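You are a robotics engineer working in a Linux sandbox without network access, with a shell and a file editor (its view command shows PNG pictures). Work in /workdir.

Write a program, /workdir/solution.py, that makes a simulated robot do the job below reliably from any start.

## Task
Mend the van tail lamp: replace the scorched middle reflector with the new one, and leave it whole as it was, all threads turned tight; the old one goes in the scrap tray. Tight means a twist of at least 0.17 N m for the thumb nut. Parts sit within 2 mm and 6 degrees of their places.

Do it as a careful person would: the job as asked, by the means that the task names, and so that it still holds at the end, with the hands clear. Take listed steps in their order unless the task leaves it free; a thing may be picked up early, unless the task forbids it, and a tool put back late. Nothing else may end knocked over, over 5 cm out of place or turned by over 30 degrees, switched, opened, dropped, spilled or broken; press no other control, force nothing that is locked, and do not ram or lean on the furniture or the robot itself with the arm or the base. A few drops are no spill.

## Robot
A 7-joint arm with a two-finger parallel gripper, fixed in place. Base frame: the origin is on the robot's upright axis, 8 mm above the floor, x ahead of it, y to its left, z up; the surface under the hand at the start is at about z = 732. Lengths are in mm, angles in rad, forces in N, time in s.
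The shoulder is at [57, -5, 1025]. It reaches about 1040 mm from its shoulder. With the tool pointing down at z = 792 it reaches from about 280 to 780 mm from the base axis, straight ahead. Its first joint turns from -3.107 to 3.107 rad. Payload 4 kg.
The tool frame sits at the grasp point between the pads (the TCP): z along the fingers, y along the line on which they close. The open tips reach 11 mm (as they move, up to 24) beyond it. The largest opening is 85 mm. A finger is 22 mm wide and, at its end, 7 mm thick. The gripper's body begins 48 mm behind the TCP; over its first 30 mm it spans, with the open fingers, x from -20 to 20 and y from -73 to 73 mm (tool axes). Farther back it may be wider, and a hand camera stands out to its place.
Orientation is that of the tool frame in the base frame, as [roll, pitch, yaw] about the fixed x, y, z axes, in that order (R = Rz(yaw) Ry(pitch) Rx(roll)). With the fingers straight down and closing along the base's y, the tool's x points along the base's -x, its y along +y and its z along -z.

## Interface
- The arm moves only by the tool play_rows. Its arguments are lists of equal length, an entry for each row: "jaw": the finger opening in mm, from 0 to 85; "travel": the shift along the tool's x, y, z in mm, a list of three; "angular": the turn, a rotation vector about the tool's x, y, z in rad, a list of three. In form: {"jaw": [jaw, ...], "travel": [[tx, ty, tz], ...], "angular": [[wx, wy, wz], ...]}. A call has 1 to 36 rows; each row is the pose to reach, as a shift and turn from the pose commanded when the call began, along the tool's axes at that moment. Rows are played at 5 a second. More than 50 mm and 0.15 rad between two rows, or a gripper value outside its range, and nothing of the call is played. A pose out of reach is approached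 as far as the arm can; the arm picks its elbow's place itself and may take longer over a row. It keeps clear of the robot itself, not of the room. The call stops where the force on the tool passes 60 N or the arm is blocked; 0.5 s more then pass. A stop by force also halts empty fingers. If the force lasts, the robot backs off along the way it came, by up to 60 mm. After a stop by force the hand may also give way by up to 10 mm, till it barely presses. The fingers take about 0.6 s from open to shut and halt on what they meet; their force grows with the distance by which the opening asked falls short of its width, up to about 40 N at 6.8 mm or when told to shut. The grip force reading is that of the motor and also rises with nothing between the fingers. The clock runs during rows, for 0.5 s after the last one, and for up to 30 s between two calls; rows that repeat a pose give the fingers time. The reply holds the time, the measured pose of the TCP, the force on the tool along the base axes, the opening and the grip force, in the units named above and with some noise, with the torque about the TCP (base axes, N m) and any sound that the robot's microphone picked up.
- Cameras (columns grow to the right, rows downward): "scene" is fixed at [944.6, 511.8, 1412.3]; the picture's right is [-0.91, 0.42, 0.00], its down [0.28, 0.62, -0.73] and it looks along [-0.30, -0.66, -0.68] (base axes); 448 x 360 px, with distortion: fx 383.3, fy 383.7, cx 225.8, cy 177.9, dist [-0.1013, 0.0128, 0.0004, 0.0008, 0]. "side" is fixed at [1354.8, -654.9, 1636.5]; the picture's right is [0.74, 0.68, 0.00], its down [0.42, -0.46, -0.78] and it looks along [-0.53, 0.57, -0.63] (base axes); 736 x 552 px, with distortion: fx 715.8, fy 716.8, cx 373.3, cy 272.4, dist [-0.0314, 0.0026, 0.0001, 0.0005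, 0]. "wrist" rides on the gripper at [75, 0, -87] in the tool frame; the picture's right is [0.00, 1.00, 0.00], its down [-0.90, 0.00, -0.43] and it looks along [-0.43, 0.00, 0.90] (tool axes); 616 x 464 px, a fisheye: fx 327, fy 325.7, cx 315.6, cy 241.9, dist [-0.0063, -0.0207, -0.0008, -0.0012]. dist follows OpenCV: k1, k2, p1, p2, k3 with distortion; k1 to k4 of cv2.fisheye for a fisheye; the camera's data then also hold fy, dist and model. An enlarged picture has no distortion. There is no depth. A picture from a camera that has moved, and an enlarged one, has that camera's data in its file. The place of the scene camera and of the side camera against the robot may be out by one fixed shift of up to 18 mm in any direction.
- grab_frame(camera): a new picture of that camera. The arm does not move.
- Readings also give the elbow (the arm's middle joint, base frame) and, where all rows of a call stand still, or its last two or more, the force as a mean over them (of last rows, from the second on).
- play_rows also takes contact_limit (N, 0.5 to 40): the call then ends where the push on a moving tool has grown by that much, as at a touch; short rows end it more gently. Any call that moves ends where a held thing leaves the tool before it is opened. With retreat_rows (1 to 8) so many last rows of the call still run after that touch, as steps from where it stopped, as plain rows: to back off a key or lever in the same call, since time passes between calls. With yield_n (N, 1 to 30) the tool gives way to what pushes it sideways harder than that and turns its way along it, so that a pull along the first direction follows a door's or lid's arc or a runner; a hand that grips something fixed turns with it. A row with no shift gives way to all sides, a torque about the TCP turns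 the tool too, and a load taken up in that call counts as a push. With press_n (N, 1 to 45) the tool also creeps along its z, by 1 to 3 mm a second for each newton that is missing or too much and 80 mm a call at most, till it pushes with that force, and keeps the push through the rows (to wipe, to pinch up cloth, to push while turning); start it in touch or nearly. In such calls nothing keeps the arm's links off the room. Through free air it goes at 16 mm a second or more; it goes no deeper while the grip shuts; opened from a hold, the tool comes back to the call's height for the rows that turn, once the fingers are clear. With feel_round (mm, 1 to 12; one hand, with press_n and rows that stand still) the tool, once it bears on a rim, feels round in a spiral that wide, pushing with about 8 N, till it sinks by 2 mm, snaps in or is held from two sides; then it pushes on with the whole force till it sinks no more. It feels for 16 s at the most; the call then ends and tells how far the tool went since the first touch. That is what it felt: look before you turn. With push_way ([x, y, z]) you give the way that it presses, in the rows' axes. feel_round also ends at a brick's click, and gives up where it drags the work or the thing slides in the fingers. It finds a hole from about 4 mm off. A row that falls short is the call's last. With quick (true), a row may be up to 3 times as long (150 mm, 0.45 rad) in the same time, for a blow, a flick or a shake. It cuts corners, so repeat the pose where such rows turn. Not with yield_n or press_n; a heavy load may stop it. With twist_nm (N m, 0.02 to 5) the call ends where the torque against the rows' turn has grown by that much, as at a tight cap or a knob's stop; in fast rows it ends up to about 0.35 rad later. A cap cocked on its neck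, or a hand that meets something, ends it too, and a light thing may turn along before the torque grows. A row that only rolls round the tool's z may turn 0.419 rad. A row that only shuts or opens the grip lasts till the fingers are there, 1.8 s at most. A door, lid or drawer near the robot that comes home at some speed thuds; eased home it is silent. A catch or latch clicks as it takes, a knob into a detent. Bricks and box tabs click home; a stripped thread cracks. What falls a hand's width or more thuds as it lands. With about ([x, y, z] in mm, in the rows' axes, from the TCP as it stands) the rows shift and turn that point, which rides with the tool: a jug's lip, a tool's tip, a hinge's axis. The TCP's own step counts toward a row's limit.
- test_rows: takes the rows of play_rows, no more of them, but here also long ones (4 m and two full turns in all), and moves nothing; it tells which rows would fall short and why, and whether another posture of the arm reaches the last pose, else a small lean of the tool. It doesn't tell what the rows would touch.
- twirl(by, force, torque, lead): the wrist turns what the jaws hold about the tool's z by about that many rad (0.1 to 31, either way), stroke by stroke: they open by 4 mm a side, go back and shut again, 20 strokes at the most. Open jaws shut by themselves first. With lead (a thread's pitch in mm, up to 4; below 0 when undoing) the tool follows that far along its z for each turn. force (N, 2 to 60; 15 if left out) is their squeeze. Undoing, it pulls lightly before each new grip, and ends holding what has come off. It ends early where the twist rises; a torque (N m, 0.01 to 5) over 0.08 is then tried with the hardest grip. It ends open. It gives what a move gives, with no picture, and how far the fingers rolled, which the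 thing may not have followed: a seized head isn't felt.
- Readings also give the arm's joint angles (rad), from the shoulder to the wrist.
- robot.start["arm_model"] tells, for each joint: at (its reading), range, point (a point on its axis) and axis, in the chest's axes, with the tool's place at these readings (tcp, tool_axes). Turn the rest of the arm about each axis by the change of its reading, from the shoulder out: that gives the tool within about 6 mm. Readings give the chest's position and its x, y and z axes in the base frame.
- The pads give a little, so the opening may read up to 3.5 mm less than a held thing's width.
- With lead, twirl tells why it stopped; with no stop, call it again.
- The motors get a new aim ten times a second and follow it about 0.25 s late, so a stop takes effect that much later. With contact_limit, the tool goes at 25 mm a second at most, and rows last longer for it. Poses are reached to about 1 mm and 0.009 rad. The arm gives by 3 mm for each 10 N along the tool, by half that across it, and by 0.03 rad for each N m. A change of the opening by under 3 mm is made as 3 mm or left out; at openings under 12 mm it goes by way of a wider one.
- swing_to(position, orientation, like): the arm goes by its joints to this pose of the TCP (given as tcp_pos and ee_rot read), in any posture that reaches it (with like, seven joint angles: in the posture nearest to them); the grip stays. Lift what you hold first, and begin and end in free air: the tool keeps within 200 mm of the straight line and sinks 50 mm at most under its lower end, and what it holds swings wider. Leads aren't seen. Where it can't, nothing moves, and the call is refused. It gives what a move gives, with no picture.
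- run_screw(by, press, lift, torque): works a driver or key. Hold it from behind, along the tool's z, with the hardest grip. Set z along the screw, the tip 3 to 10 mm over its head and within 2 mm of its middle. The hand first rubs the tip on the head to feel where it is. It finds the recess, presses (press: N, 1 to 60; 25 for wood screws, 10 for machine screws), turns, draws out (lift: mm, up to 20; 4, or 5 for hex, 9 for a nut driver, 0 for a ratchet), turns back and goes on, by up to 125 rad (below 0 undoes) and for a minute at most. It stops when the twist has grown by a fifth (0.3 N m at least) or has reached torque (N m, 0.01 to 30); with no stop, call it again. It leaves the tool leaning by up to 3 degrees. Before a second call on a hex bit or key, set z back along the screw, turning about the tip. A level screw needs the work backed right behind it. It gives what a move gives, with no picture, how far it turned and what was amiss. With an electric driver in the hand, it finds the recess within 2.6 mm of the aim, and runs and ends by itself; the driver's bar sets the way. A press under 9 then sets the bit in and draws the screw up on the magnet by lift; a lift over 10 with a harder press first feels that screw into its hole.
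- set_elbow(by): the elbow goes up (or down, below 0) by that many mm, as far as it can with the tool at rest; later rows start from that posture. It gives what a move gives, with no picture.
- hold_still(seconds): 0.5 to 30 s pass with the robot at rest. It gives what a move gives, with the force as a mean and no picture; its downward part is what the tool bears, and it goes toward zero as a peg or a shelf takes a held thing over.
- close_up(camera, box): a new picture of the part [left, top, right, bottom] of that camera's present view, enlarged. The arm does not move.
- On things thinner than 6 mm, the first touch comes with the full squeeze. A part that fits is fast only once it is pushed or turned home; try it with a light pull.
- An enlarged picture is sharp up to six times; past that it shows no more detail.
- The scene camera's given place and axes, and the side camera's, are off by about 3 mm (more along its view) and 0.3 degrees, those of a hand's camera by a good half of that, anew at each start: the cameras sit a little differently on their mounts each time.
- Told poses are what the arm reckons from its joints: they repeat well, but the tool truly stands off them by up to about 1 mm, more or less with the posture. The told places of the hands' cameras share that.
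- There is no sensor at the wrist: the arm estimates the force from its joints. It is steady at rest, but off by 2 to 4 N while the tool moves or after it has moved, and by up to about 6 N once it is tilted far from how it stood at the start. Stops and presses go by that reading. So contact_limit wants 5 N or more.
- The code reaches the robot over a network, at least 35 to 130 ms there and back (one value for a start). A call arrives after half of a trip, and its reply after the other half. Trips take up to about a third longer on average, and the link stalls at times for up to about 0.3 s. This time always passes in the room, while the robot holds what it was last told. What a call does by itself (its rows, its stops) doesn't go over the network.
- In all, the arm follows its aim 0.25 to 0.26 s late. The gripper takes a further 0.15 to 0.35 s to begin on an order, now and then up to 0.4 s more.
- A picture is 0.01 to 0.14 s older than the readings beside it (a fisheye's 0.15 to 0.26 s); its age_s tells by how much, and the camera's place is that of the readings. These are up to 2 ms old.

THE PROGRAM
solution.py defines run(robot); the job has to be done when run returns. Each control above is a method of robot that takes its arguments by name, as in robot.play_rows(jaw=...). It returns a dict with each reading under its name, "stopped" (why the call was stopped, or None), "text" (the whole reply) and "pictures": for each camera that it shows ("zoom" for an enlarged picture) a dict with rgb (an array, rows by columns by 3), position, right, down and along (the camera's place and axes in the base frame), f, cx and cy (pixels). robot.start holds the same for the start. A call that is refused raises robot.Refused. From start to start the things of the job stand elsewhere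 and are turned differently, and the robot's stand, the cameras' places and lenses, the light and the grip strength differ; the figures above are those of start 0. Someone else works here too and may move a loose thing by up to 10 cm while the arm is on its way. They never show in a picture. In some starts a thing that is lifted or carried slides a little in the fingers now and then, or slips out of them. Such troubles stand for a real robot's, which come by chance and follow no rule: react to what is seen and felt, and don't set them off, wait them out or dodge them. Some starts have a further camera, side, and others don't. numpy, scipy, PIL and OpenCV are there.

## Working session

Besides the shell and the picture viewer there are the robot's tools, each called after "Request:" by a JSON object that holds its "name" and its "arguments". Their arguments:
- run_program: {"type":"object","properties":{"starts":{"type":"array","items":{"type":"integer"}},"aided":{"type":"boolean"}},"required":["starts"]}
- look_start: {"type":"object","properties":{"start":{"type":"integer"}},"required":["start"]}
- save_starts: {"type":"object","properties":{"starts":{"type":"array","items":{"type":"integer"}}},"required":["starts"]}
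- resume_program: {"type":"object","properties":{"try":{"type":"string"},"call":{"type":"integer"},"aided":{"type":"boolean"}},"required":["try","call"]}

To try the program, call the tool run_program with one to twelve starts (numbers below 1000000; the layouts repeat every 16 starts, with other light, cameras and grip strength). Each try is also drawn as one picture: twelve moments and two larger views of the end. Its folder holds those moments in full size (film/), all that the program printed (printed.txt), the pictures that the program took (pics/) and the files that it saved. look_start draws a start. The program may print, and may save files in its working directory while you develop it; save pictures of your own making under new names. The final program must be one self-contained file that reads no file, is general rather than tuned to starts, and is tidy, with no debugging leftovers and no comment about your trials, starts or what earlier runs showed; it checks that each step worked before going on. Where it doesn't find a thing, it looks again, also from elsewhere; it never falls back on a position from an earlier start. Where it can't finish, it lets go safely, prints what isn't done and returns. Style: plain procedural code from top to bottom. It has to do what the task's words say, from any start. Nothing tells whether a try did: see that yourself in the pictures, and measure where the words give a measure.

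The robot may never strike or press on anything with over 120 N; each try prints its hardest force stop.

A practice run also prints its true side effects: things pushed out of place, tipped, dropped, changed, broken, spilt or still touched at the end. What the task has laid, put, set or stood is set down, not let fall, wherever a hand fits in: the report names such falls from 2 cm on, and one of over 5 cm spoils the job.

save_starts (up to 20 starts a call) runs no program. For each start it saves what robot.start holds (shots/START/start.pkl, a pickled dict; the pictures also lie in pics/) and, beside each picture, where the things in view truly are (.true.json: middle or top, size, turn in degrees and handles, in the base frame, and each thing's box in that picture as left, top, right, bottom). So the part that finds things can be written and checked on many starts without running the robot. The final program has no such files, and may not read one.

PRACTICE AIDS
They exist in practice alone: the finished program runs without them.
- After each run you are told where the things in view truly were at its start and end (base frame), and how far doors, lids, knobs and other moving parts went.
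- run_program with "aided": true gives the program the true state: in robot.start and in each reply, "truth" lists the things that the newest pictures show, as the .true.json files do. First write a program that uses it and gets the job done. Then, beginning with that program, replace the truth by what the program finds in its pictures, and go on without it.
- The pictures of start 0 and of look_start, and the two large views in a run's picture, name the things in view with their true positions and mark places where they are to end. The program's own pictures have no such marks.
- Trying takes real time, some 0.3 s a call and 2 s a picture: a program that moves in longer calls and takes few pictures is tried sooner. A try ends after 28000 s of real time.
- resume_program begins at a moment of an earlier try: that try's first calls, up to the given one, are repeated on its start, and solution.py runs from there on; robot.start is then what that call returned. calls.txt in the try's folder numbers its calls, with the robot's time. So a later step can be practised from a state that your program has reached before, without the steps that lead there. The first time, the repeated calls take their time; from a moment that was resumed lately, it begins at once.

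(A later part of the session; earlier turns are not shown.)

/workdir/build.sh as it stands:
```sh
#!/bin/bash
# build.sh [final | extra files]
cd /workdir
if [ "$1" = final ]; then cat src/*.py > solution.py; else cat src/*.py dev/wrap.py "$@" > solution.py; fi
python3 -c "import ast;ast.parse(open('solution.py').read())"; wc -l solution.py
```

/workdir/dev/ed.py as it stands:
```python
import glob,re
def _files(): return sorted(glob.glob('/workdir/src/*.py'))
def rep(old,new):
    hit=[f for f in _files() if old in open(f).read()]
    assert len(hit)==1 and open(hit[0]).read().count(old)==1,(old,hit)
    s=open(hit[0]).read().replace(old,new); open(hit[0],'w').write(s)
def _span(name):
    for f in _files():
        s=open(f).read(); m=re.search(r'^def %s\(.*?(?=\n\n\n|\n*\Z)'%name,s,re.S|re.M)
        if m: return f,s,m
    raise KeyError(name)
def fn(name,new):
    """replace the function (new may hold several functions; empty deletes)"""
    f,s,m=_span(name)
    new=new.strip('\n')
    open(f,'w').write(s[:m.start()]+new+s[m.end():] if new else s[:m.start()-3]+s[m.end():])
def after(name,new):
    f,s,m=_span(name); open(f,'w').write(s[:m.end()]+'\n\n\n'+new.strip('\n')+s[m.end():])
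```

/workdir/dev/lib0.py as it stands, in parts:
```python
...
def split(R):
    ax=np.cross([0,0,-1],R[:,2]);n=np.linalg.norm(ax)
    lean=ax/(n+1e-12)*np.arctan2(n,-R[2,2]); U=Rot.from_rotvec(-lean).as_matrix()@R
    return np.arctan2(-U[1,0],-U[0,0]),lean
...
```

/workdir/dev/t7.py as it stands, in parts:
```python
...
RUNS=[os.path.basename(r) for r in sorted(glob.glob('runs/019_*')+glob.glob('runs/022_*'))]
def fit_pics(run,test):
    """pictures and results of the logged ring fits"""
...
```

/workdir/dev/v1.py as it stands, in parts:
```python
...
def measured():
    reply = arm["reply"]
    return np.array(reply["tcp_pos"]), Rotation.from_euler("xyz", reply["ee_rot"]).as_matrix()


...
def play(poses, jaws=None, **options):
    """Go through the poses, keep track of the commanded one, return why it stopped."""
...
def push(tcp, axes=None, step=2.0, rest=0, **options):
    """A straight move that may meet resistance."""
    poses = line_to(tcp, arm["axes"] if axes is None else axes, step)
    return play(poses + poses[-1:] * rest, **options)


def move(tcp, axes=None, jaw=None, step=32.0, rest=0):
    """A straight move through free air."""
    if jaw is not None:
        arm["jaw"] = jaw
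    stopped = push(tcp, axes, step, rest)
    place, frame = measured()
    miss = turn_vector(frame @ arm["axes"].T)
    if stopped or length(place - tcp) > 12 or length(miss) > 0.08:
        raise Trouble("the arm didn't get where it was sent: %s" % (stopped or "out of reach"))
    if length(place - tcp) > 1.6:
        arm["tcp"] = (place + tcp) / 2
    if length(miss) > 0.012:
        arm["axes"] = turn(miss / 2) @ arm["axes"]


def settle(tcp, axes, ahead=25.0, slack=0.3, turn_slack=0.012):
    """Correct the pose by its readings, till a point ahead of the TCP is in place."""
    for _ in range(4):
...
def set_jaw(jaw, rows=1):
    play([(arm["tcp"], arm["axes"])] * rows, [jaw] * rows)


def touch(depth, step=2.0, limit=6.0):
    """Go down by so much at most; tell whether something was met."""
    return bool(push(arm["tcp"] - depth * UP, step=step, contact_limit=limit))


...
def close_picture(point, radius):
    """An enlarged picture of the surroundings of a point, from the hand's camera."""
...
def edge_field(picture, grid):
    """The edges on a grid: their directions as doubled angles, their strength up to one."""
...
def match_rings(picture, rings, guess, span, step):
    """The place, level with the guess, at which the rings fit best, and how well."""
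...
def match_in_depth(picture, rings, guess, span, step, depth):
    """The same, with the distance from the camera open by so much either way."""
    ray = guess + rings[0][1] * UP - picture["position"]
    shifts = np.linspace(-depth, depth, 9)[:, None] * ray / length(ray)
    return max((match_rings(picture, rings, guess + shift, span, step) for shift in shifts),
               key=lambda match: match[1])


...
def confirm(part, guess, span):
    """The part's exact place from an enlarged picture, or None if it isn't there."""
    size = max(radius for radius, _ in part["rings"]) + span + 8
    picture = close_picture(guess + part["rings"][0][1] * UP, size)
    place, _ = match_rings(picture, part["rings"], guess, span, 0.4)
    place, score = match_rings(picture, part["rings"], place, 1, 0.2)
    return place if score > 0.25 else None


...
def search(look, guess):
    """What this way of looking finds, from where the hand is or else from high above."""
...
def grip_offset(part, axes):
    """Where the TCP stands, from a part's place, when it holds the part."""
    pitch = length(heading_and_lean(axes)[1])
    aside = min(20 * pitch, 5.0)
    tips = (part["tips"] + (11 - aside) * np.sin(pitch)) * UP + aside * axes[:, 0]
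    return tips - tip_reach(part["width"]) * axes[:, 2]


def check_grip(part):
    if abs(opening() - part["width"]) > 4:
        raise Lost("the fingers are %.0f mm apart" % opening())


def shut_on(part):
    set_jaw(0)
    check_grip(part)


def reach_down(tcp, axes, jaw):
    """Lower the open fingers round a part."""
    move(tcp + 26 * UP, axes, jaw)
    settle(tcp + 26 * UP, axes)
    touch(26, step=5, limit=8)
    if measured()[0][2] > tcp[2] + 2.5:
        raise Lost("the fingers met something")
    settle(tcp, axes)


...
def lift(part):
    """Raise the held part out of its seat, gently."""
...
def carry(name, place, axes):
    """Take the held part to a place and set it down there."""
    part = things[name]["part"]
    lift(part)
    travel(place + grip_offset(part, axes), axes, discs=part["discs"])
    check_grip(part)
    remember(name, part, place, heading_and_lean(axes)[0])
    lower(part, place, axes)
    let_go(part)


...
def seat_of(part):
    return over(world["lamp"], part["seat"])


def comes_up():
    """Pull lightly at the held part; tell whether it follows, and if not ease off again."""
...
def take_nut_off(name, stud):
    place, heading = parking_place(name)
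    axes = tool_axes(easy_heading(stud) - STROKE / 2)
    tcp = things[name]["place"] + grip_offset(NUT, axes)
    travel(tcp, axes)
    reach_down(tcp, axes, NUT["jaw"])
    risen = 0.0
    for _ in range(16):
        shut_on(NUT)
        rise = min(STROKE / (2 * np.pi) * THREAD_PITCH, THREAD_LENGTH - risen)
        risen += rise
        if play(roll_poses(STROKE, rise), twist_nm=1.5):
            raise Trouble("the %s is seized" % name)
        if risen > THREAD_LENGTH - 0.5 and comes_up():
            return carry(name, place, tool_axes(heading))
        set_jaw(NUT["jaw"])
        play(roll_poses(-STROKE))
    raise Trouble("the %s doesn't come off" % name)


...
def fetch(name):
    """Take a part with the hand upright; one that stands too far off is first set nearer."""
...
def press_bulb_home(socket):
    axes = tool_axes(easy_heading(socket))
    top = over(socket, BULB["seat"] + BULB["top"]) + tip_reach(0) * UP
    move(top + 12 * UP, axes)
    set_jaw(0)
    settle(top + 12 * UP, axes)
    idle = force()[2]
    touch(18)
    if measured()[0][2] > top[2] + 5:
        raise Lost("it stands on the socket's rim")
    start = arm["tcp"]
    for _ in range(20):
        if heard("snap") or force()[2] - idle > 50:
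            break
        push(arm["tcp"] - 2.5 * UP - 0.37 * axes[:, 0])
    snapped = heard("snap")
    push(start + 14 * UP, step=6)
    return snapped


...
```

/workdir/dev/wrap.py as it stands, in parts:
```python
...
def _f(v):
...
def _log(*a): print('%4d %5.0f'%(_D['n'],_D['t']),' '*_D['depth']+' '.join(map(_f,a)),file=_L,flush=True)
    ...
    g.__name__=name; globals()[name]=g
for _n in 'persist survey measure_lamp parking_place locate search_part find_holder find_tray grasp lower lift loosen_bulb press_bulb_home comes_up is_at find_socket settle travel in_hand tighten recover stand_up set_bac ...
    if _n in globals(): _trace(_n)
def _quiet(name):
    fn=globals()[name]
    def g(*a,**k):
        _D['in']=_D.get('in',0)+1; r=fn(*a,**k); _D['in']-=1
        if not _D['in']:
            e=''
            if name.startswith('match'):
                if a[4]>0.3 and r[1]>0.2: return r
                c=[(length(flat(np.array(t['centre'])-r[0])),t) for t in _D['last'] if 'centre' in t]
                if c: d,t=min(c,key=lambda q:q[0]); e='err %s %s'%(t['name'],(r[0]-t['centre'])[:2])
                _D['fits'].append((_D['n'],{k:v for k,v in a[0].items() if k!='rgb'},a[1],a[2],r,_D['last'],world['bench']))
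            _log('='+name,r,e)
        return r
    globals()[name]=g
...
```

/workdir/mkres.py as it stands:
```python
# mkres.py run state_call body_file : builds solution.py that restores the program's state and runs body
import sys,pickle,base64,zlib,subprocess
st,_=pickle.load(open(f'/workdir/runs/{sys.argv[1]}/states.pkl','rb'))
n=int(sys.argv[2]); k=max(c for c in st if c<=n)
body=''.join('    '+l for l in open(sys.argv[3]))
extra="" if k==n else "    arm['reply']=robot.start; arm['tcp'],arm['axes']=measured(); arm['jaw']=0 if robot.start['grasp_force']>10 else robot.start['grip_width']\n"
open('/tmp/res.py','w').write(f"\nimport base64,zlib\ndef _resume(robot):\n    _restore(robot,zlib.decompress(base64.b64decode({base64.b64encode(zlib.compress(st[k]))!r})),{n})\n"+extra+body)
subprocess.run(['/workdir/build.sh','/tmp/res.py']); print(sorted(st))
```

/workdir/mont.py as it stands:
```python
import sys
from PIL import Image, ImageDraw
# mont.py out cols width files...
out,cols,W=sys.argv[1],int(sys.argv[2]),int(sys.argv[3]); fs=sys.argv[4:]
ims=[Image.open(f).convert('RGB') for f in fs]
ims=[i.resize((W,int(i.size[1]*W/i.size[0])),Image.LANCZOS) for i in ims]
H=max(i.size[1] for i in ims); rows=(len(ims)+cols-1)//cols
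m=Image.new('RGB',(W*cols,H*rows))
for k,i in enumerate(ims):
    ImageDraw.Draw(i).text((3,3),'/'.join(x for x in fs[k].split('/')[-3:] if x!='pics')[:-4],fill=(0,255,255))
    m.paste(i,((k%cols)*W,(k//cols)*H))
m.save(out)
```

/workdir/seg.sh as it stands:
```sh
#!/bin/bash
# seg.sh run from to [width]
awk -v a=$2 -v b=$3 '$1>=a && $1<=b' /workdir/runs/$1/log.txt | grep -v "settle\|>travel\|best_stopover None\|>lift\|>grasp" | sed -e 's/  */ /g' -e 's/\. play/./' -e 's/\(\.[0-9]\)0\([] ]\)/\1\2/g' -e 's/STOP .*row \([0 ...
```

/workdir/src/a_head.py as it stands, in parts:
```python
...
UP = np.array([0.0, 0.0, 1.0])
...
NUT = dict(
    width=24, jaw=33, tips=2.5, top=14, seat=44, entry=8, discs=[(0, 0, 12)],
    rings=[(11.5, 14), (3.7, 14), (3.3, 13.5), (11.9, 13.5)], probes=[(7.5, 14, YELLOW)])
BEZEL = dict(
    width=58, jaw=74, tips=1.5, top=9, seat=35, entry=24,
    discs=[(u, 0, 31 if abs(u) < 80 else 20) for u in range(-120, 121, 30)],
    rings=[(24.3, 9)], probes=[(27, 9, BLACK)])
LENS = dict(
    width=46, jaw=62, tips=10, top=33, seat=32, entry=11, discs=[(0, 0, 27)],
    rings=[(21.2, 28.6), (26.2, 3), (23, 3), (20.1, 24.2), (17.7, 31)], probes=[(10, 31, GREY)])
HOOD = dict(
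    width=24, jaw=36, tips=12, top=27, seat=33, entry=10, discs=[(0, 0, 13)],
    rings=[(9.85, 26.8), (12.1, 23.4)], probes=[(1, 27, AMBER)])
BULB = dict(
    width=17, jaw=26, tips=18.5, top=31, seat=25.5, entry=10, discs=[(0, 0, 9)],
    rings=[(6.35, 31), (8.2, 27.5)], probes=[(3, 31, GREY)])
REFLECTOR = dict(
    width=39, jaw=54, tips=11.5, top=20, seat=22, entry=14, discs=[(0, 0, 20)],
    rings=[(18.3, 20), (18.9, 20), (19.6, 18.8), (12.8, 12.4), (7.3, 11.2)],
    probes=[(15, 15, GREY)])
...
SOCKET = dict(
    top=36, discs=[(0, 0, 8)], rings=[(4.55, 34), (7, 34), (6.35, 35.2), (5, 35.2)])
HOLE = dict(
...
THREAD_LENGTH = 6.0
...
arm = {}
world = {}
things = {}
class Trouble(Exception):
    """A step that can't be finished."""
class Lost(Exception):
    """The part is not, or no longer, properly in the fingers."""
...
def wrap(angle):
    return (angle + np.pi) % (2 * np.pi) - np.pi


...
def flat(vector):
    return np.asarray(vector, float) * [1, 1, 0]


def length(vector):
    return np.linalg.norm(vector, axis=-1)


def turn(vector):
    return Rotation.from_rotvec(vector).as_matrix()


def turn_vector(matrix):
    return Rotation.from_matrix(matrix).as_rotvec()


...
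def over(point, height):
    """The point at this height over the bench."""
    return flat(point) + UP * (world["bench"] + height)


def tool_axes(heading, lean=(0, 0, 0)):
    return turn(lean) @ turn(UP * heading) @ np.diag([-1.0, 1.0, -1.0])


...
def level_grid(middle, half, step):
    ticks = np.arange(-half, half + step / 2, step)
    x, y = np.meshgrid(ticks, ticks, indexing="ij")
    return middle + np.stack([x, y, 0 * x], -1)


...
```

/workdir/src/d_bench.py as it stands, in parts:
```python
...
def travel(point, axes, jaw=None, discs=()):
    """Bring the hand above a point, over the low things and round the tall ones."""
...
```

```bash
cd /workdir && cat > /tmp/b.py <<'E'
import re,glob,numpy as np
np.set_printoptions(precision=2,suppress=True)
seqs=[]
for f in sorted(glob.glob('/workdir/runs/022*/log.txt')):
    s=[]; last=None
    for l in open(f):
        m=re.search(r'\. (\w+) (\d+) (.*?)\(([-\d. ]+)\) e (\(([-\d. ]+)\))?.* F \[([-\d. ]+)\]',l)
        if not m: continue
        p=np.array(m.group(4).split(),float)
        if 'STOP' in l or m.group(1)!='play': s.append(None); last=p; continue
        e=np.array(m.group(6).split(),float); F=np.array(m.group(7).split(),float)
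        d=np.linalg.norm(p-last) if last is not None else 0; dv=p-last if last is not None else 0*p; last=p
        if abs(F).max()<5 and d>8: 
            b=np.arctan2(p[1],p[0]-60); c,sn=np.cos(b),np.sin(b)
            s.append((np.array([c*e[0]+sn*e[1],-sn*e[0]+c*e[1],e[2]]),dv))
    seqs.append(s)
for g0 in (0,0.15,0.25,0.35,0.5,0.7):
  for g1 in (0.5,0.7):
    err=[]
    for s in seqs:
        b=np.zeros(3); g=g0
        for x in s:
            if x is None: g=g1 if g0 else 0; continue
            r=x[0]-b
            if x[1][2]<-8 and np.hypot(*x[1][:2])<25 and g<0.45: err.append(r)
            b=b+g*r; g=max(g0,g/(1+g))
    if err: err=np.array(err); print(g0,g1,len(err),'mean',err.mean(0),'sd',err.std(0),'p99',np.percentile(abs(err),99,axis=0))
E
python3 /tmp/b.py; grep -h "STOP" runs/022_start1/log.txt | sed 's/.*STOP//' | sed 's/[0-9]\+/N/' | sort | uniq -c
```

```text
0 0.5 747 mean [-0.07  0.08 -0.24] sd [0.41 0.4  0.43] p99 [1.11 1.04 1.25]
0 0.7 747 mean [-0.07  0.08 -0.24] sd [0.41 0.4  0.43] p99 [1.11 1.04 1.25]
0.15 0.5 747 mean [ 0.04 -0.   -0.15] sd [0.33 0.34 0.45] p99 [0.89 0.85 1.2 ]
0.15 0.7 747 mean [ 0.04 -0.   -0.16] sd [0.34 0.34 0.47] p99 [0.91 0.86 1.37]
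0.25 0.5 747 mean [ 0.03 -0.   -0.15] sd [0.33 0.34 0.45] p99 [0.89 0.86 1.16]
0.25 0.7 747 mean [ 0.04 -0.   -0.15] sd [0.34 0.35 0.47] p99 [0.91 0.86 1.32]
0.35 0.5 747 mean [ 0.04 -0.   -0.14] sd [0.34 0.35 0.46] p99 [0.92 0.87 1.21]
0.35 0.7 747 mean [ 0.04 -0.   -0.14] sd [0.34 0.35 0.47] p99 [0.93 0.87 1.29]
     11  stopped in row N: the force on the tool changed by as much as was ask
      6  stopped in row N: the force on the tool changed by as much as was aske
      3  stopped in row N: the torque grew by the amount asked; the commanded 
      4  stopped in row N: the torque grew by the amount asked; the commanded p
      2  the twist at the wrist rose to the torque asked for
```

```bash
cd /workdir && for r in runs/022*; do tail -1 $r/log.txt; done; cat runs/022_start9/pics/464_zoom.json; echo; cat runs/022_start9/pics/465_zoom.json; echo; cat > /tmp/a.py <<'E'
exec(open('/workdir/dev/t7.py').read())
for run in RUNS[2:8]:
    L=list(fit_pics(run,lambda r:r==[(24.3,9)]))[:2]
    for n,p,guess,r,tr,T in L:
        out=[]
        for h in (9,0):
            best=[]
            for R in np.arange(22,25.6,0.1):
                q,_=match_rings(p,[(23.8,9),(23.8,0)],r[0],8,0.4) if not best else (q,0)
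                x,s=match_rings(p,[(R,h)],q,0.8,0.1); best.append((round(float(s),2),round(R,2),(x-q)[:2].round(2).tolist()))
            sc=np.array([b[0] for b in best]); out.append([(b[0],float(b[1]),b[2]) for b,k in zip(best,sc==ndimage.maximum_filter(sc,5)) if k and b[0]>0.33])
        print(run,out)
E
python3 /tmp/a.py
```

```text
 591  1091 bench 734.89 mount [-1.02 -0.54 0.81] cpu 14.15
 505   793 bench 742.39 mount [0.38 1.49 6.72] cpu 14.67
 538   978 bench 748.19 mount [-1.69 -0.72 4.86] cpu 13.21
 597  1112 bench 741.69 mount [-0.69 -0.03 -0.40] cpu 15.51
 613  1151 bench 748.49 mount [-0.96 -0.67 5.21] cpu 14.64
 603  1181 bench 733.89 mount [0.70 -1.59 0.66] cpu 13.54
 641  1134 bench 739.19 mount [-1.04 -2.00 -0.79] cpu 14.05
 579  1053 bench 744.99 mount [0.75 1.63 1.21] cpu 13.68
 596  1154 bench 747.99 mount [-1.45 0.12 -0.04] cpu 13.23
 596  1119 bench 735.99 mount [1.83 -0.59 -1.00] cpu 14.12
 604  1135 bench 748.79 mount [-0.67 -0.41 6.89] cpu 13.70
 650  1132 bench 730.89 mount [1.35 0.33 3.86] cpu 15.14
{"position": [539.5, -437.9, 926.2], "right": [-0.7535, -0.6575, -0.0003], "down": [-0.5945, 0.681, 0.4277], "along": [-0.2809, 0.3224, -0.904], "f": 1171.4, "cx": 303.9, "cy": 793.2, "age_s": 0.174}
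{"position": [539.5, -437.9, 926.2], "right": [-0.7535, -0.6575, -0.0003], "down": [-0.5945, 0.681, 0.4276], "along": [-0.2809, 0.3224, -0.904], "f": 1649.3, "cx": 308.2, "cy": -6.1, "age_s": 0.194}
022_start1 [[(0.49, 22.0, [-0.19, -0.08]), (0.49, 22.2, [-0.4, -0.27]), (0.64, 22.6, [-0.38, -0.74]), (0.64, 22.7, [-0.39, -0.75]), (0.74, 23.9, [-0.17, -0.22])], [(0.46, 22.3, [0.13, 0.19]), (0.5, 22.9, [-0.5, 0.71]), (0.5, 23.0, [-0.5, 0.61]), (0.49, 23.3, [-0.11, 0.4]), (0.81, 23.8, [-0.12, -0.21]), (0.59, 24.7, [0.31, 0.72]), (0.74, 25.0, [0.09, 0.43])]]
022_start1 [[(0.35, 22.6, [0.72, 0.73]), (0.72, 23.7, [-0.09, -0.08])], [(0.34, 23.0, [0.71, 0.71]), (0.45, 23.7, [0.08, 0.22])]]
022_start10 [[(0.38, 22.0, [0.31, 0.0]), (0.39, 22.3, [-0.1, -0.23]), (0.71, 22.7, [-0.03, -0.7]), (0.46, 23.4, [-0.6, -0.1]), (0.66, 23.9, [0.01, -0.21])], [(0.38, 23.0, [0.3, 0.67]), (0.38, 23.1, [0.41, 0.52]), (0.39, 23.4, [-0.1, 0.32]), (0.73, 23.8, [0.0, -0.17]), (0.46, 24.6, [-0.58, 0.49]), (0.65, 25.1, [0.07, 0.38])]]
022_start10 [[(0.63, 23.7, [0.02, -0.08])], [(0.41, 23.7, [0.02, 0.21])]]
022_start11 [[(0.41, 22.0, [-0.71, 0.12]), (0.41, 22.1, [0.17, -0.71]), (0.41, 22.2, [0.01, -0.39]), (0.69, 22.7, [-0.53, -0.69]), (0.66, 24.0, [-0.2, -0.2])], [(0.39, 22.1, [-0.39, -0.75]), (0.39, 22.2, [-0.29, -0.73]), (0.4, 22.5, [0.01, 0.17]), (0.4, 22.7, [-0.09, -0.18]), (0.42, 23.1, [0.63, -0.3]), (0.42, 23.2, [-0.72, 0.31]), (0.69, 23.9, [-0.2, -0.19]), (0.64, 25.2, [0.18, 0.33])]]
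022_start11 [[(0.69, 23.8, [-0.1, -0.1]), (0.64, 24.1, [0.11, 0.12])], [(0.42, 23.8, [0.08, 0.11])]]
022_start12 [[(0.49, 22.0, [-0.31, 0.19]), (0.5, 22.5, [-0.21, 0.75]), (0.5, 22.6, [-0.2, 0.76]), (0.46, 22.9, [-0.71, -0.71]), (0.46, 23.0, [0.31, -0.7]), (0.46, 23.1, [-0.3, -0.73]), (0.68, 23.9, [-0.1, 0.26])], [(0.45, 22.1, [-0.49, 0.37]), (0.45, 22.2, [-0.41, 0.33]), (0.49, 23.0, [-0.3, -0.62]), (0.77, 23.8, [-0.09, 0.26]), (0.66, 25.1, [0.02, -0.57])]]
022_start12 [[(0.72, 23.8, [0.0, -0.03])], [(0.43, 23.6, [-0.03, -0.28]), (0.43, 23.7, [-0.06, -0.11])]]
022_start13 [[(0.37, 22.1, [0.51, -0.11]), (0.62, 22.7, [0.32, -0.75]), (0.51, 23.7, [-0.1, 0.02]), (0.59, 24.0, [0.13, -0.22])], [(0.37, 23.2, [0.31, 0.51]), (0.7, 23.8, [0.13, -0.21]), (0.6, 25.2, [-0.1, 0.39])]]
022_start13 [[(0.6, 23.7, [0.01, -0.03])], [(0.4, 23.7, [-0.03, 0.12])]]
022_start2 [[(0.47, 22.0, [0.31, -0.18]), (0.43, 22.6, [0.01, -0.76]), (0.46, 23.0, [0.34, -0.73]), (0.67, 24.0, [-0.02, -0.27])], [(0.41, 22.1, [-0.68, 0.59]), (0.42, 22.4, [-0.38, 0.38]), (0.47, 23.0, [0.31, 0.63]), (0.47, 23.1, [0.23, 0.58]), (0.44, 23.4, [-0.1, 0.28]), (0.72, 23.8, [0.02, -0.23]), (0.69, 25.1, [-0.04, 0.5])]]
022_start2 [[(0.64, 23.7, [-0.02, -0.11])], [(0.4, 23.7, [0.02, 0.2])]]
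```

```bash
cd /workdir && cat > /tmp/a.py <<'E'
exec(open('/workdir/dev/t7.py').read())
from multiprocessing import Pool
def job(a):
    name,run=a; part=globals()[name]; rings0=part['rings'] if name!='BEZEL' else [(23.8,9),(23.8,0)]
    out=[]
    for n,p,guess,r,tr,T in fit_pics(run,lambda r:r==part['rings']):
        if n<30 or r[1]<0.25: continue
        p=dict(p,position=p['position']-2.4*p['along'])
        rings=[(R*1.014,h) for R,h in rings0]
        q,_=match_rings(p,rings,r[0],8 if name=='BEZEL' else 1,0.3); q,s=match_rings(p,rings,q,0.6,0.12)
        M=[]
        for R,h in rings0:
            g=level_grid(q+h*UP,R+2,0.12); f=edge_field(p,g); sp=(g-q)[...,0]+1j*(g-q)[...,1]; v=(f*np.exp(-2j*np.angle(sp))).real
            M.append([(lambda w:(v*w).sum()/w.sum())(np.exp(-((abs(sp)-R-d)/0.12)**2)) for d in np.arange(-0.4,0.85,0.05)])
        out.append(M)
    return out
for name in ('NUT','BEZEL','LENS','HOOD','BULB','REFLECTOR','SOCKET','HOLE'):
    with Pool(8) as P: o=sum(P.map(job,[(name,r) for r in RUNS[2:]]),[])
    m=np.mean(o,0); rings0=globals()[name]['rings'] if name!='BEZEL' else [(23.8,9),(23.8,0)]
    print(name,len(o),[(R,h,round(R-0.4+0.05*int(k.argmax()),2),round(float(k.max()),2)) for (R,h),k in zip(rings0,m)])
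E
nproc; time python3 /tmp/a.py
```

```text
2
NUT 22 [(11.5, 14, 11.65, 0.5), (3.7, 14, 3.8, 0.5), (3.3, 13.5, 3.4, 0.5), (11.9, 13.5, 12.05, 0.43)]
BEZEL 35 [(23.8, 9, 24.15, 0.48), (23.8, 0, 24.1, 0.45)]
LENS 36 [(21.2, 28.6, 21.55, 0.4), (26.2, 3, 26.6, 0.4), (23, 3, 23.45, 0.37), (20.1, 24.2, 20.4, 0.37), (17.7, 31, 18.05, 0.3)]
HOOD 37 [(9.85, 26.8, 10.0, 0.56), (12.1, 23.4, 12.3, 0.67)]
BULB 48 [(6.35, 31, 6.45, 0.56), (8.2, 27.5, 8.35, 0.37)]
REFLECTOR 71 [(18.3, 20, 18.4, 0.48), (18.9, 20, 19.05, 0.47), (19.6, 18.8, 19.85, 0.5), (12.8, 12.4, 12.85, 0.44), (7.3, 11.2, 7.45, 0.54)]
SOCKET 12 [(4.55, 34, 4.6, 0.71), (7, 34, 7.0, 0.63), (6.35, 35.2, 6.4, 0.53), (5, 35.2, 5.15, 0.49)]
HOLE 12 [(5, 16, 5.0, 0.76)]
real	0m40.355s
user	1m10.873s
sys	0m7.285s
```

```bash
cd /workdir && python3 - <<'E'
import glob,re,collections
res=collections.defaultdict(list)
for f in sorted(glob.glob('runs/022*/log.txt')):
    cur=None
    for l in open(f):
        m=re.search(r'>lower (\w+) \(\S+ \S+ (\S+)\)',l)
        if m: cur=[]; res[m.group(1),m.group(2)].append((f[14:16],cur))
        elif cur is not None and 'conta=6.0' in l: cur.append(float(re.search(r'\(\S+ \S+ (\S+)\) e',l).group(1)))
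        elif re.search(r' g -?0\.',l) or '!lower' in l: cur=None
for k,v in res.items(): print(k,len(v),'%.1f..%.1f'%(min(c[-1] for _,c in v if len(c)==1),max(c[-1] for _,c in v if len(c)==1)),[x for x in v if len(x[1])!=1])
E
grep -n ">lower BEZEL" runs/022_start10/log.txt; ./seg.sh 022_start10 448 492 150 | grep "conta\|TRUTH"
```

```text
('NUT', '0.0') 24 24.6..26.7 []
('BEZEL', '0.0') 12 19.8..20.8 []
('LENS', '0.0') 12 30.5..32.4 []
('HOOD', '0.0') 12 34.6..35.9 []
('BULB', '7.0') 12 47.2..50.8 []
('SCORCHED', '4.0') 12 36.5..38.9 []
('REFLECTOR', '22.0') 12 54.8..56.1 []
('BULB', '27.0') 12 68.4..70.2 [('10', [75.0, 68.9]), ('6/', [75.7, 68.3]), ('7/', [71.4, 68.1])]
('HOOD', '33.0') 12 67.4..69.2 []
('LENS', '32.0') 12 62.5..63.7 []
('BEZEL', '35.0') 15 54.8..55.8 [('10', [63.5, 63.8, 80.4, 80.4, 79.8, 80.1, 80.1]), ('13', [77.4, 77.3, 78.7, 78.4, 78.0, 55.5]), ('3/', [82.2, 82.1, 82.1, 82.1, 82.0, 81.9, 82.5]), ('4/', [61.3, 55.5]), ('5/', [72.2, 56.2]), ('9/', [83.8, 83.5]), ('9/', [77.3, 81.8, 77.2, 76.9, 77.3, 78.7, 78.9])]
('NUT', '50.0') 22 74.6..77.0 []
('REFLECTOR', '0.0') 10 30.5..36.7 []
256: 166   366  >lower BEZEL (554.8 -331.1 0.0) h1.563/0.000
778: 449   728  >lower BEZEL (746.8 -59.1 35.0) h1.563/0.000
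 448 726 TRUTH lamp bezel (651.0 -354.0 91.6) yaw 90.0 tilt 0
 449 728 TRUTH lamp bezel (747.0 -58.0 91.6) yaw 90.0 tilt 0
 450 730 . 6 conta=8 (746.6 -58.6 81.6) e (-0.2 0.5 -0.7) h1.564/0.003 F [0.0 -0.1 1.0] Mz 0.03 w 57.6 g 43.4 j7 -1.44 
 450 730 TRUTH lamp bezel (747.0 -58.0 65.6) yaw 90.0 tilt 0
 452 734 . 17 conta=6.0 (747.5 -59.3 63.5) e (0.5 0.1 13.7) h1.564/0.007 F [-0.3 0.5 1.7] Mz 0.01 w 57.6 g 43.3 j7 -1.44 STOP14 the force on the tool 
 452 734 TRUTH lamp bezel (748.0 -58.0 47.6) yaw 90.0 tilt 1
 453 736 . 4 conta=8 (746.6 -60.0 82.5) e (-0.2 0.1 0.2) h1.564/0.005 F [-0.3 1.6 -0.8] Mz -0.26 w 57.6 g 43.8 j7 -1.44 
 453 736 TRUTH lamp lens (747.0 -60.0 67.6) yaw 90.0 tilt 1
 454 736 TRUTH lamp lens (747.0 -119.0 48.6) yaw 90.0 tilt 0
 456 738 TRUTH lamp lens (747.0 -60.0 64.6) yaw 90.0 tilt 6
 456 738 TRUTH lamp lens (748.0 1.0 48.6) yaw 90.0 tilt 0
 457 741 . 17 conta=6.0 (747.5 -59.9 63.8) e (0.7 0.5 14.9) h1.562/0.003 F [0.5 1.7 1.9] Mz 0.0 w 57.6 g 43.7 j7 -1.44 STOP13 the force on the tool ch
 457 741 TRUTH lamp lens (748.0 -60.0 48.6) yaw 90.0 tilt 1
 458 742 . 4 conta=8 (746.8 -57.6 81.5) e (-0.0 0.5 -0.8) h1.564/0.003 F [1.1 1.2 -1.6] Mz -0.24 w 57.6 g 43.8 j7 -1.44 
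 458 742 TRUTH lamp lens (747.0 -119.0 48.6) yaw 89.0 tilt 1
 458 742 TRUTH lamp lens (747.0 -58.0 66.6) yaw 89.0 tilt 1
 458 742 TRUTH lamp lens (747.0 1.0 48.6) yaw 90.0 tilt 1
 462 746 TRUTH lamp lens (747.0 -58.0 63.6) yaw 89.0 tilt 8
 463 747 . 17 conta=6.0 (748.0 -58.5 80.4) e (0.7 -0.1 30.6) h1.564/0.002 F [0.3 1.3 1.2] Mz -0.16 w 57.6 g 43.5 j7 -1.44 STOP5 the force on the tool 
 463 747 TRUTH lamp lens (748.0 -119.0 48.6) yaw 90.0 tilt 0
 464 748 . 1 conta=8 (745.8 -58.8 81.5) e (-0.0 0.3 -0.8) h1.564/0.003 F [1.2 1.1 -1.2] Mz -0.18 w 57.6 g 43.4 j7 -1.44 
 465 749 . 17 conta=6.0 (746.3 -59.0 80.4) e (0.5 0.1 31.1) h1.564/0.003 F [1.0 1.0 0.3] Mz -0.11 w 57.6 g 43.2 j7 -1.44 STOP5 the force on the tool c
 465 749 TRUTH lamp lens (747.0 -59.0 60.6) yaw 90.0 tilt 10
 465 749 TRUTH lamp lens (747.0 0.0 48.6) yaw 89.0 tilt 0
 466 750 . 1 conta=8 (747.4 -59.3 81.9) e (-0.4 -0.2 -0.4) h1.566/0.003 F [0.7 1.1 -1.0] Mz -0.04 w 57.6 g 44.2 j7 -1.44 
 469 752 TRUTH lamp lens (749.0 -60.0 62.6) yaw 90.0 tilt 11
 470 753 TRUTH lamp lens (747.0 -119.0 48.6) yaw 90.0 tilt 0
 471 755 . 17 conta=6.0 (748.0 -58.4 79.8) e (0.1 0.1 30.2) h1.566/0.008 F [1.0 1.0 0.6] Mz -0.09 w 57.6 g 43.4 j7 -1.43 STOP5 the force on the tool c
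 471 755 TRUTH lamp lens (749.0 -58.0 60.6) yaw 90.0 tilt 9
 471 755 TRUTH lamp lens (749.0 0.0 48.6) yaw 90.0 tilt 0
 472 756 . 1 conta=8 (746.7 -60.2 81.4) e (-0.1 0.9 -0.9) h1.566/0.002 F [1.2 2.0 -1.8] Mz -0.19 w 57.6 g 43.7 j7 -1.43 
 472 756 TRUTH lamp lens (746.0 -121.0 50.6) yaw 89.0 tilt 1
 472 756 TRUTH lamp lens (747.0 -60.0 62.6) yaw 90.0 tilt 10
 472 756 TRUTH lamp lens (747.0 -1.0 50.6) yaw 90.0 tilt 1
 473 756 TRUTH lamp lens (746.0 -119.0 48.6) yaw 90.0 tilt 0
 474 758 . 17 conta=6.0 (747.5 -61.6 80.1) e (0.6 0.1 30.1) h1.566/0.005 F [0.9 0.4 0.8] Mz -0.13 w 57.6 g 43.5 j7 -1.43 STOP5 the force on the tool c
 474 758 TRUTH lamp bezel (748.0 -60.0 63.6) yaw 90.0 tilt 0
 475 759 . 2 conta=8 (747.2 -57.4 82.3) e (0.4 -0.3 0.0) h1.566/0.004 F [1.5 -0.5 -1.6] Mz -0.02 w 57.6 g 44.0 j7 -1.44 
 475 759 TRUTH lamp lens (748.0 -57.0 62.6) yaw 90.0 tilt 11
 475 759 TRUTH lamp lens (748.0 2.0 50.6) yaw 89.0 tilt 0
 480 764 . 17 conta=6.0 (746.9 -57.1 80.1) e (0.3 0.1 30.9) h1.561/0.002 F [1.0 0.0 0.6] Mz 0.15 w 57.6 g 43.4 j7 -1.44 STOP5 the force on the tool ch
 480 764 TRUTH lamp lens (747.0 -57.0 59.6) yaw 90.0 tilt 13
 480 764 TRUTH lamp bezel (747.0 -56.0 63.6) yaw 89.0 tilt 0
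 481 765 TRUTH lamp lens (747.0 -118.0 48.6) yaw 90.0 tilt 0
 481 765 TRUTH lamp lens (747.0 -58.0 48.6) yaw 90.0 tilt 0
 481 765 TRUTH lamp lens (748.0 2.0 48.6) yaw 90.0 tilt 0
```

```bash
cd /workdir && cat > /tmp/e.py <<'E'
exec(open('/workdir/dev/ed.py').read())
rep("rings=[(11.5, 14), (3.7, 14), (3.3, 13.5), (11.9, 13.5)]","rings=[(11.68, 14), (3.8, 14), (3.4, 13.5), (12.07, 13.5)]")
rep("rings=[(24.3, 9)]","rings=[(24.1, 9), (24.1, 0)]")
rep("top=9, seat=35, entry=24","top=9, seat=35, entry=30")
rep("[(21.2, 28.6), (26.2, 3), (23, 3), (20.1, 24.2), (17.7, 31)]","[(21.55, 28.6), (26.6, 3), (23.45, 3), (20.4, 24.2), (18.05, 31)]")
rep("[(9.85, 26.8), (12.1, 23.4)]","[(10, 26.8), (12.3, 23.4)]")
rep("[(6.35, 31), (8.2, 27.5)]","[(6.45, 31), (8.35, 27.5)]")
rep("[(18.3, 20), (18.9, 20), (19.6, 18.8), (12.8, 12.4), (7.3, 11.2)]","[(18.4, 20), (19.05, 20), (19.85, 18.8), (12.85, 12.4), (7.45, 11.2)]")
rep("[(4.55, 34), (7, 34), (6.35, 35.2), (5, 35.2)]","[(4.6, 34), (7, 34), (6.4, 35.2), (5.15, 35.2)]")
fn('settle','')
fn('move','''
def move(tcp, axes=None, jaw=None, step=32.0, rest=0):
    """A straight move through free air, whose end also shows where the commanded pose is."""
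    axes = arm["axes"] if axes is None else axes
    if jaw is not None:
        arm["jaw"] = jaw
    for _ in range(2):
        stopped = push(tcp, axes, step, rest)
        place, frame = measured()
        miss, twist = place - tcp, turn_vector(frame @ axes.T)
        if stopped or length(miss) > 15 or length(twist) > 0.1:
            raise Trouble("the arm didn't get where it was sent: %s" % (stopped or "out of reach"))
        arm["tcp"] = tcp + miss * np.clip(length(miss) - 1, 0.25, 1)
        arm["axes"] = turn(twist * np.clip(100 * length(twist) - 0.8, 0.25, 1)) @ axes
        if length(miss) < 1.6 and length(twist) < 0.015:
            return
''')
fn('reach_down','''
def reach_down(tcp, axes, jaw):
    """Lower the open fingers round a part."""
    move(tcp + 26 * UP, axes, jaw)
    push(tcp, axes, step=5, contact_limit=8)
    if measured()[0][2] > tcp[2] + 2.5:
        raise Lost("the fingers met something")
''')
fn('grasp','''
def note_hold(place):
    """Note where the part at this place is for the tool; the fingers have centred it."""
    tcp, axes = measured()
    arm["hold"] = (place - tcp) @ axes * [1, 0, 1]


def held_place():
    tcp, axes = measured()
    return tcp + axes @ arm["hold"]


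def look_at_hold(part):
    """See how the part sits in the fingers now: it may have slid."""
    check_grip(part)
    due, rings = held_place(), part["rings"]
    picture = close_picture(due + (rings[0][1] - 4) * UP, max(rings)[0] + 14)
    place, _ = max((match_rings(picture, rings, due - slide * UP, 4, 0.35)
                    for slide in range(-3, 13, 3)), key=lambda match: match[1])
    place, score = match_in_depth(picture, rings, place, 1, 0.15, 4)
    if score > 0.25:
        ray = place + rings[0][1] * UP - picture["position"]
        ray /= length(ray)
        note_hold(place + ray * np.clip((due - place) @ flat(ray) / (ray @ flat(ray)), -2.5, 2.5))


def grasp(name, axes):
    thing = things[name]
    reach_down(thing["place"] + grip_offset(thing["part"], axes), axes, thing["part"]["jaw"])
    shut_on(thing["part"])
    note_hold(thing["place"])
''')
fn('lower','''
def ease_off():
    """Take the pressure off what the tool bears on."""
    level = measured()[0][2]
    if arm["tcp"][2] < level - 1:
        push(flat(arm["tcp"]) + level * UP)


def lower(part, place, axes):
    """Lower the held part until it rests in its place, trying round about if it catches."""
    clear = part["entry"] + 3
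    for x, y in [(0, 0), (0, 0), (1, 0), (-1, 0), (0, 1), (0, -1)]:
        move(place - axes @ arm["hold"] + (clear + 12) * UP, axes, step=10, rest=2)
        look_at_hold(part)
        aside = flat(x * axes[:, 0] + y * axes[:, 1])
        move(place + aside - axes @ arm["hold"] + clear * UP, axes, step=6)
        touch(clear + 6)
        check_grip(part)
        ease_off()
        if held_place()[2] < place[2] + 2:
            return
    raise Lost("it doesn't go into its place")
''')
rep("""    travel(place + grip_offset(part, axes), axes, discs=part["discs"])
    check_grip(part)
""","""    travel(place - axes @ arm["hold"], axes, discs=part["discs"])
""")
rep("""        if risen > THREAD_LENGTH - 0.5 and comes_up():
""","""        note_hold(over(stud, NUT["seat"] + risen))
        if risen > THREAD_LENGTH - 0.5 and comes_up():
""")
rep("""    move(top + 12 * UP, axes)
    set_jaw(0)
    settle(top + 12 * UP, axes)
""","""    move(top + 12 * UP, axes)
    set_jaw(0)
""")
rep("""    size = max(radius for radius, _ in part["rings"]) + span + 8
    picture = close_picture(guess + part["rings"][0][1] * UP, size)
""","""    picture = close_picture(guess + part["rings"][0][1] * UP, max(part["rings"])[0] + span + 8)
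""")
E
python3 /tmp/e.py; sed -i "s/find_socket settle travel in_hand/find_socket travel look_at_hold/" dev/wrap.py; python3 - <<'E'
s=open('/workdir/dev/wrap.py').read()
s=s.replace("def _quiet(name):","""_nh=note_hold
def note_hold(p):
    _nh(p); _log('hold',arm['hold'])
def _quiet(name):""")
open('/workdir/dev/wrap.py','w').write(s)
E
cat > /tmp/body.py <<'E'
arm['mount_error'][2]-=2.4
fetch('bezel'); lift(BEZEL); place=seat_of(BEZEL); axes=tool_axes(world['along'])
travel(place - axes @ arm["hold"], axes, discs=BEZEL["discs"])
for x,y,r in [(0,0,0),(0.8,0,0),(-0.8,0,0),(0,0.8,0),(0,-0.8,0),(1.5,0,0),(-1.5,0,0),(0,1.5,0),(0,0,0.012),(2.5,0,0),(0,-2.5,0)]:
    move(place - axes @ arm["hold"] + 45 * UP, axes, step=6, rest=2)
    if abs(x)<1: look_at_hold(BEZEL)
    move(place + x*axes[:,0]+y*axes[:,1]- axes @ arm["hold"] + 33 * UP, tool_axes(world['along']+r), step=6)
    touch(39); h=[held_place()-place]
    for k in range(3):
        if h[-1][2]<2: break
        play([(arm['tcp'],arm['axes'])]*3,press_n=7,feel_round=3); arm['tcp'],arm['axes']=measured(); h.append(held_place()-place)
        _log(arm['reply']['text'][:100],arm['reply']['stopped'])
        print('   ',str(arm['reply']['stopped'])[:200])
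    print(x,y,r,[_f(v@axes*[1,1,-1]) for v in h]); ease_off()
E
python3 mkres.py 022_start10 440 /tmp/body.py
```

```text
1356 solution.py
[36, 88, 147, 170, 197, 218, 260, 290, 342, 385, 413, 436]
```

```bash
cd /workdir && python3 mkres.py 022_start10 436 /tmp/body.py; sed -n 434,438p runs/022_start10/calls.txt | cut -c1-120
```

```text
1355 solution.py
[36, 88, 147, 170, 197, 218, 260, 290, 342, 385, 413, 436]
434 708.8 s play_rows
435 710.0 s play_rows
436 710.1 s close_up
437 711.8 s play_rows
438 714.0 s play_rows
```

Request:
{"name": "resume_program", "arguments": {"try": "022_start10", "call": 436, "aided": true}}

```text
start 10: the program ran to its end; ended at 850 s after 57 calls; force stops 0; side effects: van bezel is still touched; picture: runs/023_start10/film.png
truly, at the start (base frame, mm): reflector middle [853.0, 68.0, 752.0], turned 122.0 degrees; amber bulb hood middle [747.0, -59.0, 789.0], turned 90.0 degrees; lamp lens middle [747.0, -119.0, 791.0], turned 90.0 degrees; lamp lens middle [747.0, -59.0, 791.0], turned 90.0 degrees; lamp lens middle [748.0, 1.0, 791.0], turned 90.0 degrees; lamp bezel middle [747.0, -59.0, 782.0], turned 90.0 degrees; thumb nut middle [746.0, -181.0, 793.0], turned 90.0 degrees; thumb nut middle [748.0, 63.0, 793.0], turned 90.0 degrees; scorched middle reflector middle [747.0, -59.0, 774.0], turned 90.0 degrees; lamp scrap top [695.0, -329.0, 746.0], turned 90.0 degrees; leaflet middle [511.0, 31.0, 875.0], turned 98.0 degrees
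truly, at the end (base frame, mm): reflector middle [747.0, -59.0, 774.0], turned 33.0 degrees; amber bulb hood middle [748.0, -59.0, 789.0], turned 95.0 degrees; lamp lens middle [747.0, -120.0, 791.0], turned 90.0 degrees; lamp lens middle [748.0, -59.0, 791.0], turned 92.0 degrees; lamp lens middle [749.0, 1.0, 791.0], turned 91.0 degrees; lamp bezel middle [747.0, -59.0, 782.0], turned 89.0 degrees; thumb nut middle [628.0, -227.0, 749.0], turned -37.0 degrees; thumb nut middle [667.0, 61.0, 749.0], turned -8.0 degrees; scorched middle reflector middle [687.0, -324.0, 756.0], turned -179.0 degrees; lamp scrap top [695.0, -329.0, 746.0], turned 90.0 degrees; leaflet middle [497.0, 27.0, 875.0], turned 99.0 degrees; bulb holder middle [688.0, 191.0, 750.0], turned 89.0 degrees; scrap tray middle [695.0, -329.0, 757.0], turned 90.0 degrees
0 0 0 ['(0.6 0.1 -0.1)']
0.8 0 0 ['(0.6 0.2 0.1)']
-0.8 0 0 ['(-0.8 -0.1 0.5)']
0 0.8 0 ['(-0.2 0.9 -0.5)']
0 -0.8 0 ['(0.2 -0.7 -0.1)']
1.5 0 0 ['(0.8 0.1 0.1)']
    stopped in row 3: it sank and bears again, or is held from two sides; the commanded pose is now the measured one
-1.5 0 0 ['(-1.1 0.2 16.8)', '(-0.5 0.5 0.0)']
0 1.5 0 ['(-0.5 0.6 0.4)']
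    stopped in row 3: it sank and bears again, or is held from two sides; the commanded pose is now the measured one
0 0 0.012 ['(-0.2 -0.3 12.3)', '(-0.4 -0.0 -0.2)']
    stopped in row 3: it sank and bears again, or is held from two sides; the commanded pose is now the measured one
2.5 0 0 ['(2.2 0.2 27.0)', '(-0.9 -0.2 -0.4)']
    stopped in row 3: it sank and bears again, or is held from two sides; the commanded pose is now the measured one
0 -2.5 0 ['(-0.5 -2.8 26.3)', '(0.0 -0.2 -0.2)']
```

```bash
cd /workdir && ./seg.sh 023_start10 436 500 130 | grep "hold \|match\|tilt [1-9]" | grep -v ">look"; ls runs/023_start10/pics | grep png | tr '\n' ' '
```

```text
 440 715 =match_rings [(554.6 -391.1 0.0) 0.59] err lamp bezel [ -1.4 -60.1]
 441 715 =match_rings [(555.4 -270.9 0.0) 0.5] err lamp bezel [-0.6 60.1]
 444 720 hold (-0.6 -0.0 20.4)
 450 730 =match_rings [(746.2 -61.4 73.7) 0.16] err lamp lens [-0.8 -1.4]
 450 730 =match_rings [(745.8 -55.6 67.7) 0.18] err lamp bezel [-0.2 3.4]
 450 730 =match_in_depth [(746.1 -59.3 80.5) 0.46] err lamp bezel [ 0.1 -0.3]
 450 730 hold (-0.6 0.0 20.3)
 454 739 =match_rings [(745.3 -55.1 73.6) 0.16] err reflector [-1.7 3.9]
 454 739 =match_rings [(746.7 -55.7 67.6) 0.18] err reflector [-0.3 3.3]
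 454 739 =match_in_depth [(746.9 -58.7 79.6) 0.45] err reflector [-0.1 0.3]
 454 739 hold (-0.6 0.0 20.2)
 458 748 =match_rings [(744.9 -56.3 73.3) 0.15] err reflector [-2.1 2.7]
 458 748 =match_rings [(746.0 -56.7 67.3) 0.18] err reflector [-1.0 2.3]
 458 748 =match_in_depth [(746.4 -59.6 79.3) 0.46] err lamp lens [-0.6 0.4]
 458 748 hold (-0.6 0.0 19.8)
 462 758 =match_rings [(745.0 -55.1 74.1) 0.2] err reflector [-2.0 3.9]
 462 758 =match_rings [(747.0 -56.6 68.1) 0.18] err reflector [0.0 2.4]
 462 758 =match_in_depth [(746.6 -59.5 80.1) 0.45] err reflector [-0.4 -0.5]
 462 758 hold (-0.6 -0.0 20.8)
 466 767 =match_rings [(746.5 -61.4 73.8) 0.17] err lamp lens [-0.5 -1.4]
 466 767 =match_rings [(747.0 -55.6 67.8) 0.17] err reflector [-0.0 3.4]
 466 767 =match_in_depth [(746.5 -59.3 80.6) 0.5] err reflector [-0.5 -0.3]
 466 767 hold (-0.6 0.0 20.3)
 476 798 TRUTH lamp lens (749.0 -120.0 91.6) yaw 90.0 tilt 4
 476 798 TRUTH lamp lens (749.0 0.0 91.6) yaw 90.0 tilt 4
 477 798 =match_rings [(746.8 -61.4 73.9) 0.17] err reflector [-0.2 -2.4]
 477 798 =match_rings [(747.1 -58.5 70.9) 0.19] err reflector [0.1 0.5]
 477 798 =match_rings [(746.4 -55.7 67.9) 0.17] err reflector [-0.6 3.3]
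 477 798 =match_in_depth [(747.1 -58.6 79.9) 0.42] err reflector [0.1 0.4]
 477 798 hold (-0.6 -0.0 19.8)
 478 800 TRUTH lamp lens (747.0 -119.0 79.6) yaw 90.0 tilt 4
 478 800 TRUTH lamp lens (747.0 1.0 79.6) yaw 90.0 tilt 4
 480 807 TRUTH lamp lens (748.0 -120.0 91.6) yaw 90.0 tilt 4
 480 807 TRUTH lamp lens (749.0 0.0 91.6) yaw 90.0 tilt 4
 481 807 =match_rings [(746.1 -62.1 74.0) 0.17] err reflector [-0.9 -3.1]
 481 807 =match_rings [(746.4 -56.4 68.0) 0.17] err reflector [-0.6 2.6]
 481 807 =match_in_depth [(746.6 -59.3 80.0) 0.45] err reflector [-0.4 -0.3]
 481 807 hold (-0.6 0.0 20.2)
 482 809 TRUTH lamp lens (748.0 -120.0 79.6) yaw 90.0 tilt 4
 482 809 TRUTH lamp lens (748.0 0.0 79.6) yaw 90.0 tilt 4
 483 812 TRUTH lamp lens (749.0 -119.0 62.6) yaw 90.0 tilt 4
 483 812 TRUTH lamp lens (749.0 1.0 55.6) yaw 90.0 tilt 5
 483 812 TRUTH lamp bezel (747.0 -59.0 52.6) yaw 90.0 tilt 3
 485 818 TRUTH lamp lens (748.0 -119.0 94.6) yaw 89.0 tilt 4
 485 818 TRUTH lamp lens (750.0 1.0 88.6) yaw 89.0 tilt 4
 485 818 TRUTH lamp bezel (747.0 -59.0 84.6) yaw 89.0 tilt 3
 486 819 TRUTH lamp lens (748.0 -122.0 82.6) yaw 89.0 tilt 4
 486 819 TRUTH lamp lens (749.0 -2.0 76.6) yaw 89.0 tilt 4
 486 819 TRUTH lamp bezel (747.0 -62.0 72.6) yaw 89.0 tilt 3
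 487 821 TRUTH lamp lens (748.0 -122.0 76.6) yaw 89.0 tilt 4
 487 821 TRUTH lamp lens (749.0 -2.0 71.6) yaw 89.0 tilt 4
 487 821 TRUTH lamp bezel (747.0 -62.0 66.6) yaw 89.0 tilt 2
 489 830 TRUTH lamp bezel (747.0 -60.0 84.6) yaw 90.0 tilt 1
 490 830 =match_rings [(746.8 -62.2 73.8) 0.17] err lamp bezel [-0.2 -2.2]
 490 830 =match_rings [(747.5 -56.5 67.8) 0.18] err lamp lens [0.5 1.5]
 490 830 =match_in_depth [(746.8 -59.3 79.8) 0.44] err reflector [-0.2 -0.3]
 490 830 hold (-0.6 0.0 19.9)
 491 833 TRUTH lamp bezel (750.0 -59.0 72.6) yaw 89.0 tilt 1
 493 850 TRUTH lamp bezel (747.0 -59.0 39.6) yaw 89.0 tilt 1
485_zoom.png 489_zoom.png 490_zoom.png 499_zoom.png 504_zoom.png 508_zoom.png 512_zoom.png 516_zoom.png 528_zoom.png 532_zoom.png 542_zoom.png 
```

```bash
cd /workdir && python3 mont.py pics/m1.png 3 480 runs/023_start10/pics/{499,528,542}_zoom.png
```

```text
(no output)
```

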